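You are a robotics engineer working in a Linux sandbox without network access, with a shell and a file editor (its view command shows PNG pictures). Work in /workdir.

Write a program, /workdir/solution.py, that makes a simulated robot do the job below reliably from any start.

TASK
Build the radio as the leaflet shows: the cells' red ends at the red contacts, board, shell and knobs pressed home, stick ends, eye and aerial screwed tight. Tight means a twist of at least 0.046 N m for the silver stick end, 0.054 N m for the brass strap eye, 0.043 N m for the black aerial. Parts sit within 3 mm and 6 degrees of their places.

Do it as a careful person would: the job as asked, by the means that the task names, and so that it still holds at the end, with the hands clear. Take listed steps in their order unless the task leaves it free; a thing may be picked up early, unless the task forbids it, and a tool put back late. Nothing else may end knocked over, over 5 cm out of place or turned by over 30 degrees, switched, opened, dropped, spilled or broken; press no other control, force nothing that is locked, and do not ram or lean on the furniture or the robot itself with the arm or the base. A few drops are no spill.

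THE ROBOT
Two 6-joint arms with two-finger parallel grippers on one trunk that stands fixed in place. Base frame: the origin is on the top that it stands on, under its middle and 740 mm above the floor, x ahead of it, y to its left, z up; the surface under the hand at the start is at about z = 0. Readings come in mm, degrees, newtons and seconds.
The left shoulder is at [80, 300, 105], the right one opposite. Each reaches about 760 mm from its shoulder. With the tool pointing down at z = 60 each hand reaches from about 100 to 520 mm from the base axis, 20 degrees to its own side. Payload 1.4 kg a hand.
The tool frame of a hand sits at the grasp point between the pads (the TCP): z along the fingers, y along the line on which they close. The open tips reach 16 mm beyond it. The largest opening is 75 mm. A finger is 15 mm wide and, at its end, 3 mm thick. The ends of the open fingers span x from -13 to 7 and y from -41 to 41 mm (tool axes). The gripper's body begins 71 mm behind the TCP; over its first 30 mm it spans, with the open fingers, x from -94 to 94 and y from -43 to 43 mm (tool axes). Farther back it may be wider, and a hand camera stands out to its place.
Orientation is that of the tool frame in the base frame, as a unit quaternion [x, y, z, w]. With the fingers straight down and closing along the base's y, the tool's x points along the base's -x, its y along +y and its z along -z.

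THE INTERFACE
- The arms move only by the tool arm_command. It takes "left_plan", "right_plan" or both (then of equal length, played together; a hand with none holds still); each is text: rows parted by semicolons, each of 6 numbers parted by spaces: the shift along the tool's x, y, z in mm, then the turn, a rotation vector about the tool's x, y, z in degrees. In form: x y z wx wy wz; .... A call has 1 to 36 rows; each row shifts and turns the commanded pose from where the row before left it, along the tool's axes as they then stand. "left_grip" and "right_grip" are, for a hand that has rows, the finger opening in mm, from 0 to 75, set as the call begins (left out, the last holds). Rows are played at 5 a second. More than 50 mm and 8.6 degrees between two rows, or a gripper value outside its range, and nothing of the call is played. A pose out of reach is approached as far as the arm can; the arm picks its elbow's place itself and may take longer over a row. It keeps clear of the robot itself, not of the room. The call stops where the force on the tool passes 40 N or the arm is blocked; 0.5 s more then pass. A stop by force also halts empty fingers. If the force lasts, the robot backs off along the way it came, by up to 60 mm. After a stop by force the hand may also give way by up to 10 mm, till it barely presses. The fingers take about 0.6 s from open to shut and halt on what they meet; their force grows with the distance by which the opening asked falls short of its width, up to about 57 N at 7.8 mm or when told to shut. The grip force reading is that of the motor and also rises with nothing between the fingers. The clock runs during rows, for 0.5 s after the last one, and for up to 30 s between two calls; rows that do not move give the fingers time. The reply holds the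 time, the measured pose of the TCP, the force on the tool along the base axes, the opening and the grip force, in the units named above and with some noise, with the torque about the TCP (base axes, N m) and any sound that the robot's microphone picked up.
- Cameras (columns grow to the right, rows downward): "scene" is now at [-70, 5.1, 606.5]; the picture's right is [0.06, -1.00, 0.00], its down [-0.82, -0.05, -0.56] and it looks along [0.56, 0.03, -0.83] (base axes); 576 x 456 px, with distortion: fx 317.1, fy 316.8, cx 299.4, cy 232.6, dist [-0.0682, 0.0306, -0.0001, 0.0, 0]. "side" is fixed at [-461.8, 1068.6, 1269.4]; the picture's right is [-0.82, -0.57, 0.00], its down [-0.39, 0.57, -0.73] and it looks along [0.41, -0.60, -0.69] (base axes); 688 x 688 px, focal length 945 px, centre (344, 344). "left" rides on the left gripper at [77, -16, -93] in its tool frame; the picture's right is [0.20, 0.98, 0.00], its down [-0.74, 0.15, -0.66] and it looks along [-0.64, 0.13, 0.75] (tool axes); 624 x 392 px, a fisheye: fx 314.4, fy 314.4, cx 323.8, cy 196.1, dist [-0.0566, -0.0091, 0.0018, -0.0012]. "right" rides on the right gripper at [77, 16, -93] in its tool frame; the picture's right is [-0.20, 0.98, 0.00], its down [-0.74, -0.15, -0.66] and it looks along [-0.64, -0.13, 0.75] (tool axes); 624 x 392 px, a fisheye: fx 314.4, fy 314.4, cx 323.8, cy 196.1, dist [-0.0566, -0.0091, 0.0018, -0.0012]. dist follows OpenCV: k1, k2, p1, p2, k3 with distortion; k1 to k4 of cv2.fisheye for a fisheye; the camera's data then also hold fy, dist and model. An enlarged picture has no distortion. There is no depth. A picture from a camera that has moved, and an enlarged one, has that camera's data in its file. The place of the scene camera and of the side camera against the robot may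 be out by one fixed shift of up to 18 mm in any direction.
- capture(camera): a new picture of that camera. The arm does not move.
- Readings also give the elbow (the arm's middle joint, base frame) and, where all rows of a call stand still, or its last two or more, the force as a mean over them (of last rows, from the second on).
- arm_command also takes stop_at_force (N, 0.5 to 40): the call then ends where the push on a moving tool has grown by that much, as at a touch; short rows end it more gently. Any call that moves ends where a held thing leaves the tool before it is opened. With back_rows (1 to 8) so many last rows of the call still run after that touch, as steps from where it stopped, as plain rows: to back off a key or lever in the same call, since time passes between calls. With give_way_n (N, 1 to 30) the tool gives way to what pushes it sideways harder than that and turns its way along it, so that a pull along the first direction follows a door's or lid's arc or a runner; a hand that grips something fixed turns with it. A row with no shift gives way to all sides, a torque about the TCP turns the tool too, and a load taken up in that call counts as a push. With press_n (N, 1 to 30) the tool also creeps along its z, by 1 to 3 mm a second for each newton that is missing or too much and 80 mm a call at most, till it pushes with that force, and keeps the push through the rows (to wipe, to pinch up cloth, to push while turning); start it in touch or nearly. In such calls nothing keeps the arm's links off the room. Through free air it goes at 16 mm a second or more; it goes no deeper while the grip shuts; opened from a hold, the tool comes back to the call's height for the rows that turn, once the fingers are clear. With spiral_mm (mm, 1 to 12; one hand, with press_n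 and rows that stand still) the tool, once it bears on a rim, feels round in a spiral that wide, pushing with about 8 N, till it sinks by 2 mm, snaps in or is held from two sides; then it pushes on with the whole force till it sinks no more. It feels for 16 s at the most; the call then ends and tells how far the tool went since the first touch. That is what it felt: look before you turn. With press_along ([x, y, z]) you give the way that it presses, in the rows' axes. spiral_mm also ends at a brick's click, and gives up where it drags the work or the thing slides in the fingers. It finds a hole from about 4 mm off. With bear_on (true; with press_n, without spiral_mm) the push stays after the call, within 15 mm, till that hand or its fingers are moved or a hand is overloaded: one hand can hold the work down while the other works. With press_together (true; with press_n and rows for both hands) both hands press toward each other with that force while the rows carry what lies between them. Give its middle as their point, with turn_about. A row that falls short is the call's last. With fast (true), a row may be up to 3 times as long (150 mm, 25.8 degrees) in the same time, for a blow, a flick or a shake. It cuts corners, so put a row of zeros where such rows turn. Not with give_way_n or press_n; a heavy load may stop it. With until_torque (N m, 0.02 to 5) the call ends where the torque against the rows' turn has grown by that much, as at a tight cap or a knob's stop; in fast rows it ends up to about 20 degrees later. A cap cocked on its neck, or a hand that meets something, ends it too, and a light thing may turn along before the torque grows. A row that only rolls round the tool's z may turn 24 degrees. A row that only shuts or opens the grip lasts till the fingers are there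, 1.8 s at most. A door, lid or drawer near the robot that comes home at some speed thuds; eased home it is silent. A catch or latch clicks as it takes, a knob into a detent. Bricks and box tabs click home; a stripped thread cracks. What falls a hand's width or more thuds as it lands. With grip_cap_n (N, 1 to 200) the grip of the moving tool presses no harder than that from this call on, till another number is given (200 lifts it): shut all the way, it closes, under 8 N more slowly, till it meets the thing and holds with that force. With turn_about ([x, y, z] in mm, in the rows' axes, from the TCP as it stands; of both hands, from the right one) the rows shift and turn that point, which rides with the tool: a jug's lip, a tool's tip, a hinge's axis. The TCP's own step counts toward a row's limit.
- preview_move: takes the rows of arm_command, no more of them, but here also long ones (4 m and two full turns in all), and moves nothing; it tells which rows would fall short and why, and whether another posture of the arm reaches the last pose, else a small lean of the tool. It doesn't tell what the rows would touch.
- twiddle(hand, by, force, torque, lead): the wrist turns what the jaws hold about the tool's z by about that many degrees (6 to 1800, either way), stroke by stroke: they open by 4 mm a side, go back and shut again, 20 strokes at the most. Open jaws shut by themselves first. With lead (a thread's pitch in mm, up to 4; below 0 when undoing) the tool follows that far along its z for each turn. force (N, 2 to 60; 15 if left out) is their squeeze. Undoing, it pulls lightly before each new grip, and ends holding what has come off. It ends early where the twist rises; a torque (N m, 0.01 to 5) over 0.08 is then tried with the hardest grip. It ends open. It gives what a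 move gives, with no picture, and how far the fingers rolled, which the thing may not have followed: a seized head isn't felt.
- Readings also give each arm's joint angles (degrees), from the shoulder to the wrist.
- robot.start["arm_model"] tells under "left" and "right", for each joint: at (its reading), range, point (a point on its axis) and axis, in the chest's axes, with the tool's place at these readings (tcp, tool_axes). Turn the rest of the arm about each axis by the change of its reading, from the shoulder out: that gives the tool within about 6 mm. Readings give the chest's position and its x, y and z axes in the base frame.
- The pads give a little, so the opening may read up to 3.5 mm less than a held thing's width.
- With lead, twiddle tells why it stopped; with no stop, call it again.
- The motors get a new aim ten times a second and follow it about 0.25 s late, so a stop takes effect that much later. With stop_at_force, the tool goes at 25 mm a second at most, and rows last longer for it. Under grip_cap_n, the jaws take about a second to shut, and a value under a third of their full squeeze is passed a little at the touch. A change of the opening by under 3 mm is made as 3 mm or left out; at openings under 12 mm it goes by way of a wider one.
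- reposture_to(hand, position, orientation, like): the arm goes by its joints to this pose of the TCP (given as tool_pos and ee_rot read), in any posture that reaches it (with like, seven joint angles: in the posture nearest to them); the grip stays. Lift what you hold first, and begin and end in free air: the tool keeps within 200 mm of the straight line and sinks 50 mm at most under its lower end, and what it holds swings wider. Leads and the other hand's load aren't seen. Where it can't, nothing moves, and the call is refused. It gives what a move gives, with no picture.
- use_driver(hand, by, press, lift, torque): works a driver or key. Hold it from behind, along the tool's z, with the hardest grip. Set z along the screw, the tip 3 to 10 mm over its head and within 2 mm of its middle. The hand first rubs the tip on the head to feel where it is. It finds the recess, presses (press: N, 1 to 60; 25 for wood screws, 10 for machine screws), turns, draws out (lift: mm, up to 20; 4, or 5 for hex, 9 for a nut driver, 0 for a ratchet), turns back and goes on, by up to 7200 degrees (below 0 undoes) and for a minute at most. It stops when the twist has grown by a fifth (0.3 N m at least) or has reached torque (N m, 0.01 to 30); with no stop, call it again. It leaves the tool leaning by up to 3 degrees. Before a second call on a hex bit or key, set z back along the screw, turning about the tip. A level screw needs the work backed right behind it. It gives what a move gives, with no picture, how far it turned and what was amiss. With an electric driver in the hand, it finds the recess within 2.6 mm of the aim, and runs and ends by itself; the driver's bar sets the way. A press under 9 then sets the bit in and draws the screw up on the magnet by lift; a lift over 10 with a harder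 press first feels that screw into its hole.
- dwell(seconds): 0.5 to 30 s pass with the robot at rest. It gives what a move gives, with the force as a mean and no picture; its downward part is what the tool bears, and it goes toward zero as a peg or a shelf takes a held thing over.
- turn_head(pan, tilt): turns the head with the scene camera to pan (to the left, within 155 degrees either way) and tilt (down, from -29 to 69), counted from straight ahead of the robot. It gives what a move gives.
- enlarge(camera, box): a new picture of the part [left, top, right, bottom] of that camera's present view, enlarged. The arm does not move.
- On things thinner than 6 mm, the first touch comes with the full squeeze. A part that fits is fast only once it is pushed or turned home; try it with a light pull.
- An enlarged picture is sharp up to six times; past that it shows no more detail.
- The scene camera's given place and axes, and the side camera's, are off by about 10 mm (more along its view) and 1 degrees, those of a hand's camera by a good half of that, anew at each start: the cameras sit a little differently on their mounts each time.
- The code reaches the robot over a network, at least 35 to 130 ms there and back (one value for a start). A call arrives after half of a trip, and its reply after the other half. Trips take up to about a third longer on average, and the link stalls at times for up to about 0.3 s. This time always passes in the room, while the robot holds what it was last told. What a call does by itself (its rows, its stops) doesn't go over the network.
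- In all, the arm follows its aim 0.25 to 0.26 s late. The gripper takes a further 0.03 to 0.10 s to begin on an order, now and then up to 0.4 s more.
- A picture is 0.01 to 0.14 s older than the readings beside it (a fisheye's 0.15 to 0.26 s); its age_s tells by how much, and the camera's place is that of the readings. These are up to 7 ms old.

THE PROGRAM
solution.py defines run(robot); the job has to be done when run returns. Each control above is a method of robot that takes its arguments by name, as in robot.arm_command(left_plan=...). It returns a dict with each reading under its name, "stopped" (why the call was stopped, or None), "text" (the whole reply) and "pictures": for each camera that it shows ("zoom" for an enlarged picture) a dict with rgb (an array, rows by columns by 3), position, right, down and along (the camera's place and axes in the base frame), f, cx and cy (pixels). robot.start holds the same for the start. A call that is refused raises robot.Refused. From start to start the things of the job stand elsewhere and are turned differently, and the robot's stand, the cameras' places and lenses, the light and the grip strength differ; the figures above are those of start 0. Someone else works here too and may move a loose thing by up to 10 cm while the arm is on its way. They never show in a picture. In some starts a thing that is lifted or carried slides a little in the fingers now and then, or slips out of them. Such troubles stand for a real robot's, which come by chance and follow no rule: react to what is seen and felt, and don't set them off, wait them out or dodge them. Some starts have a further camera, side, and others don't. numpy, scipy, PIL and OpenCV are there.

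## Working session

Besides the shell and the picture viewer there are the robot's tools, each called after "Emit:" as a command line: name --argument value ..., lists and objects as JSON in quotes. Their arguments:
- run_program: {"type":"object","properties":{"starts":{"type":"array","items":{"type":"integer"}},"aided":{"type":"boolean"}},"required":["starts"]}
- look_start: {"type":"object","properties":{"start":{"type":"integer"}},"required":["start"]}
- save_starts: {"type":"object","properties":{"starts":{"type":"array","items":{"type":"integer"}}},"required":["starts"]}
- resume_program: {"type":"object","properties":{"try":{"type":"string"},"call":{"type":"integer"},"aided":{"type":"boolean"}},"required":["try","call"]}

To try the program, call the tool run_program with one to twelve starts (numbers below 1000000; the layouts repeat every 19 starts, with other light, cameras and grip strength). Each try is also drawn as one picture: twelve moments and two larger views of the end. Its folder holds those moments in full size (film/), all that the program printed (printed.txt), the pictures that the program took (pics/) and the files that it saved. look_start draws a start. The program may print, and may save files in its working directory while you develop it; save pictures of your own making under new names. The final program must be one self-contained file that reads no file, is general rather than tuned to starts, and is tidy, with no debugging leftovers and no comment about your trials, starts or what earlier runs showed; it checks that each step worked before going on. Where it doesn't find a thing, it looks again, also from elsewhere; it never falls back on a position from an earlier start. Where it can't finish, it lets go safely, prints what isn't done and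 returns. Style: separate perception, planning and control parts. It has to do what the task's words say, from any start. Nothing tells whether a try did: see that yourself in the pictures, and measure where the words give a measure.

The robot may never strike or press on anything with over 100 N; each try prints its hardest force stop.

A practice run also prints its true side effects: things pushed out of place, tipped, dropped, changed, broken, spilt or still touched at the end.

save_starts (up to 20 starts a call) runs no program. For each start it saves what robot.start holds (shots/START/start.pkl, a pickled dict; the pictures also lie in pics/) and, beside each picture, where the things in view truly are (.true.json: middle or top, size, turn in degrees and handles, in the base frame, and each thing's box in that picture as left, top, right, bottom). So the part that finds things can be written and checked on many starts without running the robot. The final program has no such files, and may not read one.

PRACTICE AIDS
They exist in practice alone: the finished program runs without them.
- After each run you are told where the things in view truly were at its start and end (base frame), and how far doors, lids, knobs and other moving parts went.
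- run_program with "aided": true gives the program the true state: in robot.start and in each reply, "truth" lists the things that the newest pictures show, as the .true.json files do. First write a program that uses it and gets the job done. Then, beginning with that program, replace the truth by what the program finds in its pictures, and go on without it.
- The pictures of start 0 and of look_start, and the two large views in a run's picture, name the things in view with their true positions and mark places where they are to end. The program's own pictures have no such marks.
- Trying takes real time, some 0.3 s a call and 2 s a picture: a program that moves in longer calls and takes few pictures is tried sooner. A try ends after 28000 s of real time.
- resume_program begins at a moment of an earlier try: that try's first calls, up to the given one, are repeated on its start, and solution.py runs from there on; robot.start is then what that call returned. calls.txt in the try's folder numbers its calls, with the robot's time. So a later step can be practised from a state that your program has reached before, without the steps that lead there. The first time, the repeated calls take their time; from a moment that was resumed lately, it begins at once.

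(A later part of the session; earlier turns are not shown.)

```bash
cd /workdir; cat dev/build.py dev/aid.py dev/x1.py dev/harness.py dev/hooks.py dev/truth.py dev/lk.py dev/tr.sh; cat dev/lib.py
```

```text
import sys,glob
s=''.join(open(f).read() for f in sorted(glob.glob('/workdir/src/*.py')))
if sys.argv[1]!='final':
    args=sys.argv[2:]
    for a in [a for a in args if a.endswith('.pkl')]:
        s+='\nSAVED = '+repr(open(a,'rb').read())+'\nSTART = '+repr(open(a.split('state/')[0]+'start.pkl','rb').read())+'\n'
    hooks=''.join(open(f'/workdir/dev/{f}.py').read()+'\n' for f in ['truth']+[a for a in args if not a.endswith('.pkl')]+['hooks'])
    s+='\nHOOKS = '+repr(hooks)+'\n'+open('/workdir/dev/harness.py').read()
open('/workdir/solution.py','w').write(s); compile(s,'solution.py','exec'); print(s.count('\n'),'lines')
def _survey(b):
    for h in b.rig.hands.values(): b.park(h)
    b.rig.call('capture',camera='scene'); tr=STATE['truth']
    if 'to_true' not in STATE:
        t=bench_from_truth(tr); note('true radio',t.radio[:3,3],'est',b.bench.radio[:3,3]); STATE['to_true']=t.radio@inverse(b.bench.radio)
    for t in tr:
        K=[k for k in LEAFLET_ORDER if k.name in t['name']][0]; T=inverse(STATE['to_true'])@truth_pose(K,t); ps=[p for p in b.bench.parts if p.kind is K]
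        if any(p.T is not None and norm(apply(p.T,K.middle)-apply(T,K.middle))<12 for p in ps): continue
        for p in ps:
            if p.T is None: p.T=T; p.sure=False; break
Builder.survey=_survey
def dev_run(robot):
    b=Builder(robot)
    if G.get('SAVED'): restore(b)
    else:
        for hand in b.rig.hands.values(): b.park(hand)
        b.find_bench()
        for arm in b.rig.hands: b.calibrate(arm)
        b.survey()
    for kind in LEAFLET_ORDER:
        for seat in range(len(kind.seats)):
            for attempt in range(3):
                if any(p.kind is kind and p.seat==seat for p in b.bench.parts): break
                store(b)
                try: build_in(b,kind,seat)
                except Setback as e:
                    print(STATE['n'],kind.name,e)
                    if b.load: return
                    b.survey()


# ---------------- development harness ----------------
import pickle, time, os, traceback
np.set_printoptions(precision=2, suppress=True, linewidth=200)
TRACE = open('trace.txt', 'w'); STATE = dict(n=0, pics=0, t0=time.time(), depth=0, builder=None, truth=None, t=0)
def note(*a):
    print(f'[{STATE["n"]:4d} {STATE["t"]:6.1f}]' + ' ' * STATE['depth'], *a, file=TRACE, flush=True)
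SKIP = ('stops so far', 'stopped in row', 't:', 'left_', 'right_', 'chest', 'head pan', 'left joints allow', 'right joints allow')
def slim(d): return {**d, 'pictures': {k: {**v, 'rgb': np.zeros(v['rgb'].shape[:2] + (0,), np.uint8)} for k, v in d['pictures'].items()}}
class Spy:
    def __init__(s, r): s.r = r; s.start = pickle.loads(START) if 'START' in G else r.start; pickle.dump(slim(s.start), open('start.pkl', 'wb')); s.Refused = r.Refused; STATE['truth'] = r.start.get('truth')
    def __getattr__(s, name):
        def f(**k):
            STATE['n'] += 1
            try: r = getattr(s.r, name)(**k)
            except s.r.Refused as e: note('REFUSED', name, e); raise
            STATE['t'] = r.get('t', STATE['t'])
            if r.get('truth'): STATE['truth'] = r['truth']
            if name in ('enlarge', 'capture'): STATE['data'] = r['pictures']; return r
            h = k.get('hand') or ('left' if 'left_plan' in k else 'right')
            extra = ' | '.join(l for l in r['text'].split('\n') if not l.startswith(SKIP))
            opts = {a: (round(v, 2) if isinstance(v, float) else v) for a, v in k.items() if not a.endswith('plan') and a != 'press_along'}
            if name == 'preview_move' or h + '_tool_pos' not in r: note(' .', name, extra); return r
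            b = STATE['builder']; p = pose(r[h + '_tool_pos'], Rotation.from_quat(r[h + '_ee_rot']).as_matrix())
            T = p
            if b: hd = list(b.rig.hands.values())[h == 'right']; q = hd.ideal.backward(p); T = hd.arm.forward(q + hd.arm.sag(q))
            note(' .', h[0], name[:7], k.get(h + '_plan', ';').count(';') + 1, opts or '', T[:3, 3], 'F', r[h + '_force'], *(['M', r[h + '_torque'], 'roll', r[h + '_joint angles'][-1]] if 'until_torque' in k or STATE.get('M') else []), 'w', r[h + '_width'], r[h + '_gripper_force'], r['stopped'] or '', extra)
            return r
        return f
def shot(pic, items, text, hiders=()):
    STATE['pics'] += 1; im = np.clip(255 * (pic.rgb / 255.) ** (1 / 1.3), 0, 255).astype(np.uint8)
    for k, (sh, T) in enumerate(items):
        for p in Outline(pic, sh, T, hiders, limit=2000).pixels:
            cv2.circle(im, tuple(np.round(p * 16).astype(int)), 9, [(255, 0, 255), (0, 255, 255), (255, 255, 0)][k % 3], -1, cv2.LINE_AA, 4)
    for c, w in (((0, 0, 0), 4), ((255, 255, 0), 1)): cv2.putText(im, f'{STATE["n"]} {text}', (3, 20), 0, .7, c, w)
    os.makedirs('look', exist_ok=True); cv2.imwrite(f'look/{STATE["n"]:04d}_{STATE["pics"]:03d}.jpg', im[..., ::-1])
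def keep(tag, pic, **more):
    os.makedirs('keep', exist_ok=True)
    d = dict(tag=tag, jpg=cv2.imencode('.jpg', pic.rgb, [1, 97])[1], f=pic.f, centre=pic.centre, T=pic.T, tool=getattr(pic, 'tool', None), read=getattr(pic, 'read', None), truth=STATE['truth'], n=STATE['n'], **more)
    b = STATE['builder']
    if b and b.bench: d.update(radio=b.bench.radio, parts=[(p.kind.name, p.T, p.seat) for p in b.bench.parts], widths=[h.width for h in b.rig.hands.values()])
    pickle.dump(d, open(f'keep/{STATE["n"]:04d}_{tag}.pkl', 'wb'))
def after(owner, name):
    def deco(g):
        f = owner[name] if isinstance(owner, dict) else getattr(owner, name)
        def w(*a, **k):
            r = f(*a, **k); g(r, *a, **k); return r
        owner.__setitem__(name, w) if isinstance(owner, dict) else setattr(owner, name, w)
    return deco
def traced(cls, name):
    f = getattr(cls, name)
    def w(s, *a, **k):
        note(name, *[x.kind.name if isinstance(x, Part) else x.name if isinstance(x, Kind) else x for x in a if isinstance(x, (Part, Kind, int))]); STATE['depth'] += 1
        try: return f(s, *a, **k)
        except Setback as e: note('SETBACK', name, e); raise
        finally: STATE['depth'] -= 1
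    setattr(cls, name, w)
def off_truth(kind, T):
    c = apply(STATE.get('to_true', np.eye(4)) @ T, kind.middle); d = [c - t['centre'] for t in STATE['truth'] or [] if kind.name in t['name']]
    return min(d, key=norm).round(1) if d else None
G = globals()
exec(HOOKS)
_run = run
def run(robot):
    _init = Builder.__init__
    def init(s, r): _init(s, r); STATE['builder'] = s
    Builder.__init__ = init
    try: (G.get('dev_run') or _run)(Spy(robot))
    except Exception: note(traceback.format_exc()); print(traceback.format_exc()[-700:])
    print('real', round(time.time() - STATE['t0']), 'cpu', round(time.process_time()))
for _n in ('park','find_bench','calibrate','line_up','take','set_down','insert','aim','enter','survey','press_home','screw','recover'):
    if hasattr(Builder,_n): traced(Builder,_n)
@after(G,'find_radio')
def _(r,pic,guess,*a): note('radio fit',round(r.support,2),step_between(guess,r.T)); shot(pic,[(BACK,r.T)],f'radio {r.support:.2f}',pic.hiders); keep('radio',pic,fit=(r.T,r.support,r.information))
@after(G,'find_fingers')
def _(r,pics,ws):
    for f,p,w in zip(r,pics,ws): note('fingers',w,round(f.support,2),step_between(np.eye(4),f.T)); shot(p,[(finger_shape(w),f.T)],f'fingers {f.support:.2f}'); keep(f'fingers{int(w)}',p,fit=(f.T,f.support,f.information),w=w)
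@after(Builder,'calibrate')
def _(r,b,arm,*a):
    c=b.rig.calibration; note('cal',c.values[c._places(arm)].ravel(),'radio',c.radio[:3,3],round(heading(c.radio[:,0]),2))
    note('resid',np.array([step_between(c._expected(a,rd),seen) for a,rd,seen,_ in c.views if a is arm and rd is not None]).std(0))
    pickle.dump(dict(mounts=[c.stated_mounts[a] for a in c.arms],rough=c.rough_radio,values=c.values,views=[(c.arms.index(v[0]),)+v[1:4] for v in c.views],scene=b.scene_from_radio),open('cal.pkl','wb'))
_pic=Hand.picture
def _p(s,*a):
    STATE['pic']=_pic(s,*a); return STATE['pic']
Hand.picture=_p
_look=Builder.look_at
def _l(b,hand,part,*a):
    T0=part.T
    try: return _look(b,hand,part,*a)
    finally:
        pic=STATE['pic']; K=part.kind; keep('look',pic,kind=K.name,T0=T0,T1=part.T)
        if part.T is None: shot(pic,[(K.shape,T0)],'LOST',pic.hiders)
        else:
            f=fit_shape([pic],K.shape,part.T,belief(part.T,.01,.01),[pic.hiders],(1,)); s=judge(pic,K,f,pic.hiders).score
            note('saw',K.name,round(s,2),apply(part.T,K.middle).round(1),'up',part.T[2,:3],'vs truth',off_truth(K,part.T)); shot(pic,[(K.shape,part.T)],f'look {s:.2f}',pic.hiders)
Builder.look_at=_l
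@after(G,'fit_held')
def _(r,pic,K,T,tol):
    tool,hiders=pic.tool,pic.hiders; note('held',K.name,round(r.score,2),'moved',tool[:3,:3].T@(apply(r.T,K.middle)-apply(T,K.middle)),step_between(T,r.T)[3:],'vs truth',off_truth(K,r.T)); shot(pic,[(K.shape,r.T)],f'held {r.score:.2f}',hiders); keep('held',pic,kind=K.name,T0=T,T1=r.T)
@after(Builder,'sight_radio')
def _(r,b,pic,point):
    note('radio seen off by',apply(r@inverse(b.bench.radio),point)-point,step_between(b.bench.radio,r)[3:]); STATE['radio']=r
@after(Builder,'check')
def _(r,b,hand,part):
    note('check',part.kind.name,r,'seat vs truth',off_truth(part.kind,part.T)); pic=STATE['pic']; T=STATE['radio']@inverse(b.bench.radio)@part.T
    shot(pic,[(part.kind.shape,T)],'check',pic.hiders); keep('check',pic,kind=part.kind.name,T1=T)
@after(G,'plan_leg')
def _(r,part,*a):
    note('leg',r and f'{r.arm.side} slant {r.grasp.slant} last {r.last} cost {r.cost:.1f} take {r.take[:3,3].round()} put {r.put[:3,3].round()} q {r.arm.backward(r.take).round()}')

def store(b):
    os.makedirs('state',exist_ok=True); c=b.rig.calibration
    d=dict(mounts=list(c.stated_mounts.values()),rough=c.rough_radio,values=c.values,cov=c.covariance,views=[(c.arms.index(v[0]),)+v[1:] for v in c.views],scene=b.scene_from_radio,radio=b.bench.radio,
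           parts=[(p.T,p.seat,p.sure) for p in b.bench.parts],parked=[h.parked for h in b.rig.hands.values()],to_true=STATE.get('to_true'),n=STATE['n'],readings={k:v for k,v in b.rig.readings.items() if k not in('pictures','truth')},
           leaflet=b.bench.leaflet[1],lenses=[h.lens.__dict__ for h in b.rig.hands.values()]+[b.rig.scene_lens.__dict__],cam=b.rig.scene_camera)
    pickle.dump(d,open(f'state/{STATE["n"]:04d}.pkl','wb'))
def restore(b):
    d=pickle.loads(SAVED); c=b.rig.calibration; c.stated_mounts=dict(zip(c.arms,d['mounts'])); c.rough_radio=d['rough']; c._adopt(d['values']); c.covariance=d['cov']; c.views=[(c.arms[v[0]],)+v[1:] for v in d['views']]
    b.scene_from_radio=d['scene']; b.bench=Bench(c.arms,d['radio']); b.rig.readings=d['readings']; STATE['n']=d['n']; b.rig.scene_camera=d['cam']
    if d['to_true'] is not None: STATE['to_true']=d['to_true']
    for p,v in zip(b.bench.parts,d['parts']): p.T,p.seat,p.sure=v
    for h,v in zip(b.rig.hands.values(),d['parked']): h.parked=v
def layout_truth(s):
    import json,glob
    T={}
    for f in sorted(glob.glob(f'/workdir/shots/{s}/pics/*.true.json')):
        d=json.load(open(f)); d=d if isinstance(d,list) else d.get('things',d)
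        for t in d: T[(t['name'],tuple(t['centre']))]=t
    return list(T.values())
def truth_pose(K,t):
    yaw,tilt=t['yaw'],t['tilt']
    if K is CELL: R=rot_z(yaw)@rot_y(90)
    else: R=rot_z(yaw)@rot_y(tilt if tilt>30 else 0)
    T=pose(np.array(t['centre'])-R@K.middle,R); low=apply(T,K.corners)[:,2].min()
    return shifted(T,-min(low,0)*Z)
def bench_from_truth(tr):
    a=[t for t in tr if 'aerial' in t['name']][0]['centre']; b=Bench([Arm(s,np.array(Calibration.USUAL_ERRORS)) for s in ('left','right')],pose([a[0]-140,a[1]+150,8.],rot_z(-90)))
    for t in tr:
        K=[k for k in LEAFLET_ORDER if k.name in t['name']][0]; p=[p for p in b.parts if p.kind is K and p.T is None][0]; p.T=truth_pose(K,t)
    return b
import sys,glob,cv2,numpy as np
sys.path.insert(0,'/workdir/dev')
from show import tile
run=sys.argv[1]; cols=int(sys.argv[2]); size=int(sys.argv[3]); ims=[]
for a in sys.argv[4:]:
    r=run
    if ':' in a: r,a=a.split(':')
    lo,hi=(a.split('-')*2)[:2]
    for f in sorted(glob.glob(f'/workdir/runs/{r}/look/*.jpg')):
        if int(lo)<=int(f.split('/')[-1][:4])<=int(hi): ims.append(cv2.imread(f)[...,::-1])
tile(ims,cols,size=size); print(len(ims))
#!/bin/bash
# tr.sh RUNDIR FROM TO [all]
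awk -v a=$2 -v b=$3 '{n=substr($0,2,4)+0} n>=a && n<=b' runs/$1/trace.txt | sed -E 's/ ?\|? ?stops so far: [0-9]+, the hardest at [0-9]+ N//; s/\(the readings are from after the stop\); the commanded pose is now the measured one//g; s/\| stopped in row.*//' | grep -v "\] *park$" | { if [ -z "$4" ]; then grep -v " \. . arm_com [0-9]*  \[[^]]*\] F \[[^]]*\] w [0-9.]* [-0-9.]* *$" | grep -v "{'[a-z]*_grip': [0-9.]*} \[[^]]*\] F \[[^]]*\] w [0-9.]* [-0-9.]* *$"; else cat; fi; } | sed 's/np.float64//; s/array//; s/  */ /g' | cut -c1-${W:-230}
import glob,sys,os
sys.path.insert(0,'/workdir/dev')
for _f in sorted(glob.glob('/workdir/src/*.py')): exec(compile(open(_f).read(),_f,'exec'))
from show import load,tile
np.set_printoptions(precision=2,suppress=True,linewidth=170)
def overlay(pic,items,gain=1.4,up=1,hiders=()):
    im=np.clip(255*(pic.rgb/255.)**(1/gain),0,255).astype(np.uint8)
    if up!=1: im=cv2.resize(im,None,fx=up,fy=up,interpolation=cv2.INTER_CUBIC)
    for k,(sh,T) in enumerate(items):
        o=Outline(pic,sh,T,hiders,limit=9000)
        for p in o.pixels: cv2.circle(im,tuple(np.round(((p+.5)*up-.5)*16).astype(int)),10,[(255,0,255),(0,255,255),(255,255,0),(255,0,0)][k%4],-1,cv2.LINE_AA,4)
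    return im
def rectify(pic,T,z,half=(100,90),res=8,centre=(0,0)):
    u=np.arange(-half[0]*res,half[0]*res)/res+centre[0]; v=-np.arange(-half[1]*res,half[1]*res)/res+centre[1]
    U,V=np.meshgrid(u,v); px=pic.project(apply(T,np.stack([U,V,U*0+z],-1)))
    return pic.sample(pic.rgb,px)
def grid(im,half,res,centre=(0,0),step=10,gain=1.5):
    im=np.clip(255*(im/255.)**(1/gain),0,255).astype(np.uint8); o=im.copy()
    for a in range(-200,201,step):
        x=int((a-centre[0]+half[0])*res); y=int((half[1]-a+centre[1])*res)
        cv2.line(o,(x,0),(x,9999),(255,255,0),1); cv2.line(o,(0,y),(9999,y),(255,255,0),1)
    o=cv2.addWeighted(im,.75,o,.25,0)
    for a in range(-200,201,step):
        x=int((a-centre[0]+half[0])*res); y=int((half[1]-a+centre[1])*res)
        cv2.putText(o,str(a),(x+1,12),0,.4,(255,255,255)); cv2.putText(o,str(a),(1,y-2),0,.4,(255,255,255))
    return o
def bundle(pics,poses,model,p,free,hiders=None,group=None,reaches=(2,1.5,1,.7,.5),sig=1.0,prior=None,verbose=True,args=None,priors=None,exp=None):
    """joint fit of shape parameters and one pose per picture"""
    p=dict(p); p0=dict(p); poses=list(poses); n=len(free); exp=exp or list(poses); args=args or [()]*len(pics); group=group or list(range(len(pics)))
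    for reach in reaches:
        M={a:(model(p,*a),[model({**p,k:p[k]+1e-3},*a) for k in free]) for a in set(args)}
        outs=[]; S=[]
        for i,pic in enumerate(pics):
            sh,pert=M[args[i]]; T=poses[group[i]]; o=Outline(pic,sh,T,hiders[i] if hiders else (),limit=3000).search(reach); eye=apply(inverse(T),pic.eye); outs.append(o)
            base=sh.edges_from(eye)[0]; D=[]
            for q in pert:
                e=q.edges_from(eye)[0]; D.append((e-base)[o.chosen]/1e-3 if e.shape==base.shape else 0*o.points)
            S.append(np.array(D))
        dp=np.zeros(n); P0=[o.points.copy() for o in outs]
        for spread in reach*np.array([.5,.35,.25,.2,.15,.15]):
            N=n+6*len(poses); H=np.zeros((N,N)); g=np.zeros(N)
            H[:n,:n]=np.eye(n)/sig**2; g[:n]=-(np.array([p[k]-p0[k] for k in free])+dp)/sig**2
            for i,o in enumerate(outs):
                Si=S[i]; o.points=P0[i]+np.tensordot(dp,Si,1); i=group[i]; m,J=o.misses(poses[i]); v=o.votes(m,spread); v/=v.sum(1,keepdims=True)+.25; v*=(o.spacing/5/o.blur(max(spread/2,.12))**2)[:,None]
                JJ=np.c_[np.einsum('knj,nj->nk',Si,J[:,:3]),J]; ix=np.r_[np.arange(n),n+6*i+np.arange(6)]
                H[np.ix_(ix,ix)]+=(JJ.T*v.sum(1))@JJ; g[ix]+=JJ.T@(v*m).sum(1)
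                Pr=(priors[i] if priors else belief(exp[i],*(prior or (8,4))))/group.count(i); H[np.ix_(ix[n:],ix[n:])]+=Pr; g[ix[n:]]-=Pr@step_between(exp[i],poses[i])
            d=np.linalg.solve(H,g); dp+=d[:n]; poses=[stepped(T,d[n+6*i:n+6*i+6]) for i,T in enumerate(poses)]
        for k,v in zip(free,dp): p[k]+=v
    sd=np.sqrt(np.diag(np.linalg.inv(H)))[:n]
    if verbose:
        print('  '.join(f'{k}={p[k]:.2f}({s:.2f})' for k,s in zip(free,sd)))
        print('support',np.array([o.votes(o.misses(T)[0],.25).max(1).mean() for o,T in zip(outs,[poses[g] for g in group])]))
    return p,poses
def kind_named(name): return [k for k in LEAFLET_ORDER if k.name in name][0]
def crop(pic,items,size=300,gain=1.4,pad=.58,centre=None,r=None,hiders=()):
    if centre is None:
        px=pic.project(apply(items[0][1],items[0][0].corners())); c=(px.min(0)+px.max(0))/2; r=np.ptp(px,axis=0).max()*pad
    else: c=pic.project(centre); r=r*pic.scale(centre)
    k=size/2/r; im=np.clip(255*(pic.rgb/255.)**(1/gain),0,255).astype(np.uint8)
    out=cv2.warpAffine(im,np.array([[k,0,size/2-k*c[0]],[0,k,size/2-k*c[1]]]),(size,size),flags=cv2.INTER_CUBIC)
    for j,(sh,T) in enumerate(items):
        o=Outline(pic,sh,T,hiders,limit=9000)
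        for p in (o.pixels-c)*k+size/2: cv2.circle(out,tuple(np.round(p*16).astype(int)),7,[(255,0,255),(0,255,255),(255,255,0)][j%3],-1,cv2.LINE_AA,4)
    return out
def label(im,text):
    for i,t in enumerate(text.split('\n')): cv2.putText(im,t,(2,12+13*i),0,.42,(0,0,0),3); cv2.putText(im,t,(2,12+13*i),0,.42,(255,255,0))
    return im

import pickle
def kept(path):
    d=pickle.load(open(path,'rb')); rgb=cv2.imdecode(d['jpg'],1); pic=Picture(dict(rgb=rgb,f=d['f'],cx=d['centre'][0],cy=d['centre'][1]),d['T']); pic.tool=d['tool']; pic.read=d['read']; d['pic']=pic
    return d
def bench_of(d):
    b=Bench([Arm('left'),Arm('right')],d['radio'])
    for p,(n,T,s) in zip(b.parts,d['parts']): p.T,p.seat=T,s
    return b
def kept_hand(f):
    d=kept(f); side=0 if norm(d['tool'][:3,3]-Arm('left').forward(d['read'])[:3,3])<40 else 1
    d['pic'].hiders=[(finger_shape(round(2*d['widths'][side])/2),d['tool'],-.4)]; d['bench']=bench_of(d); return d
```

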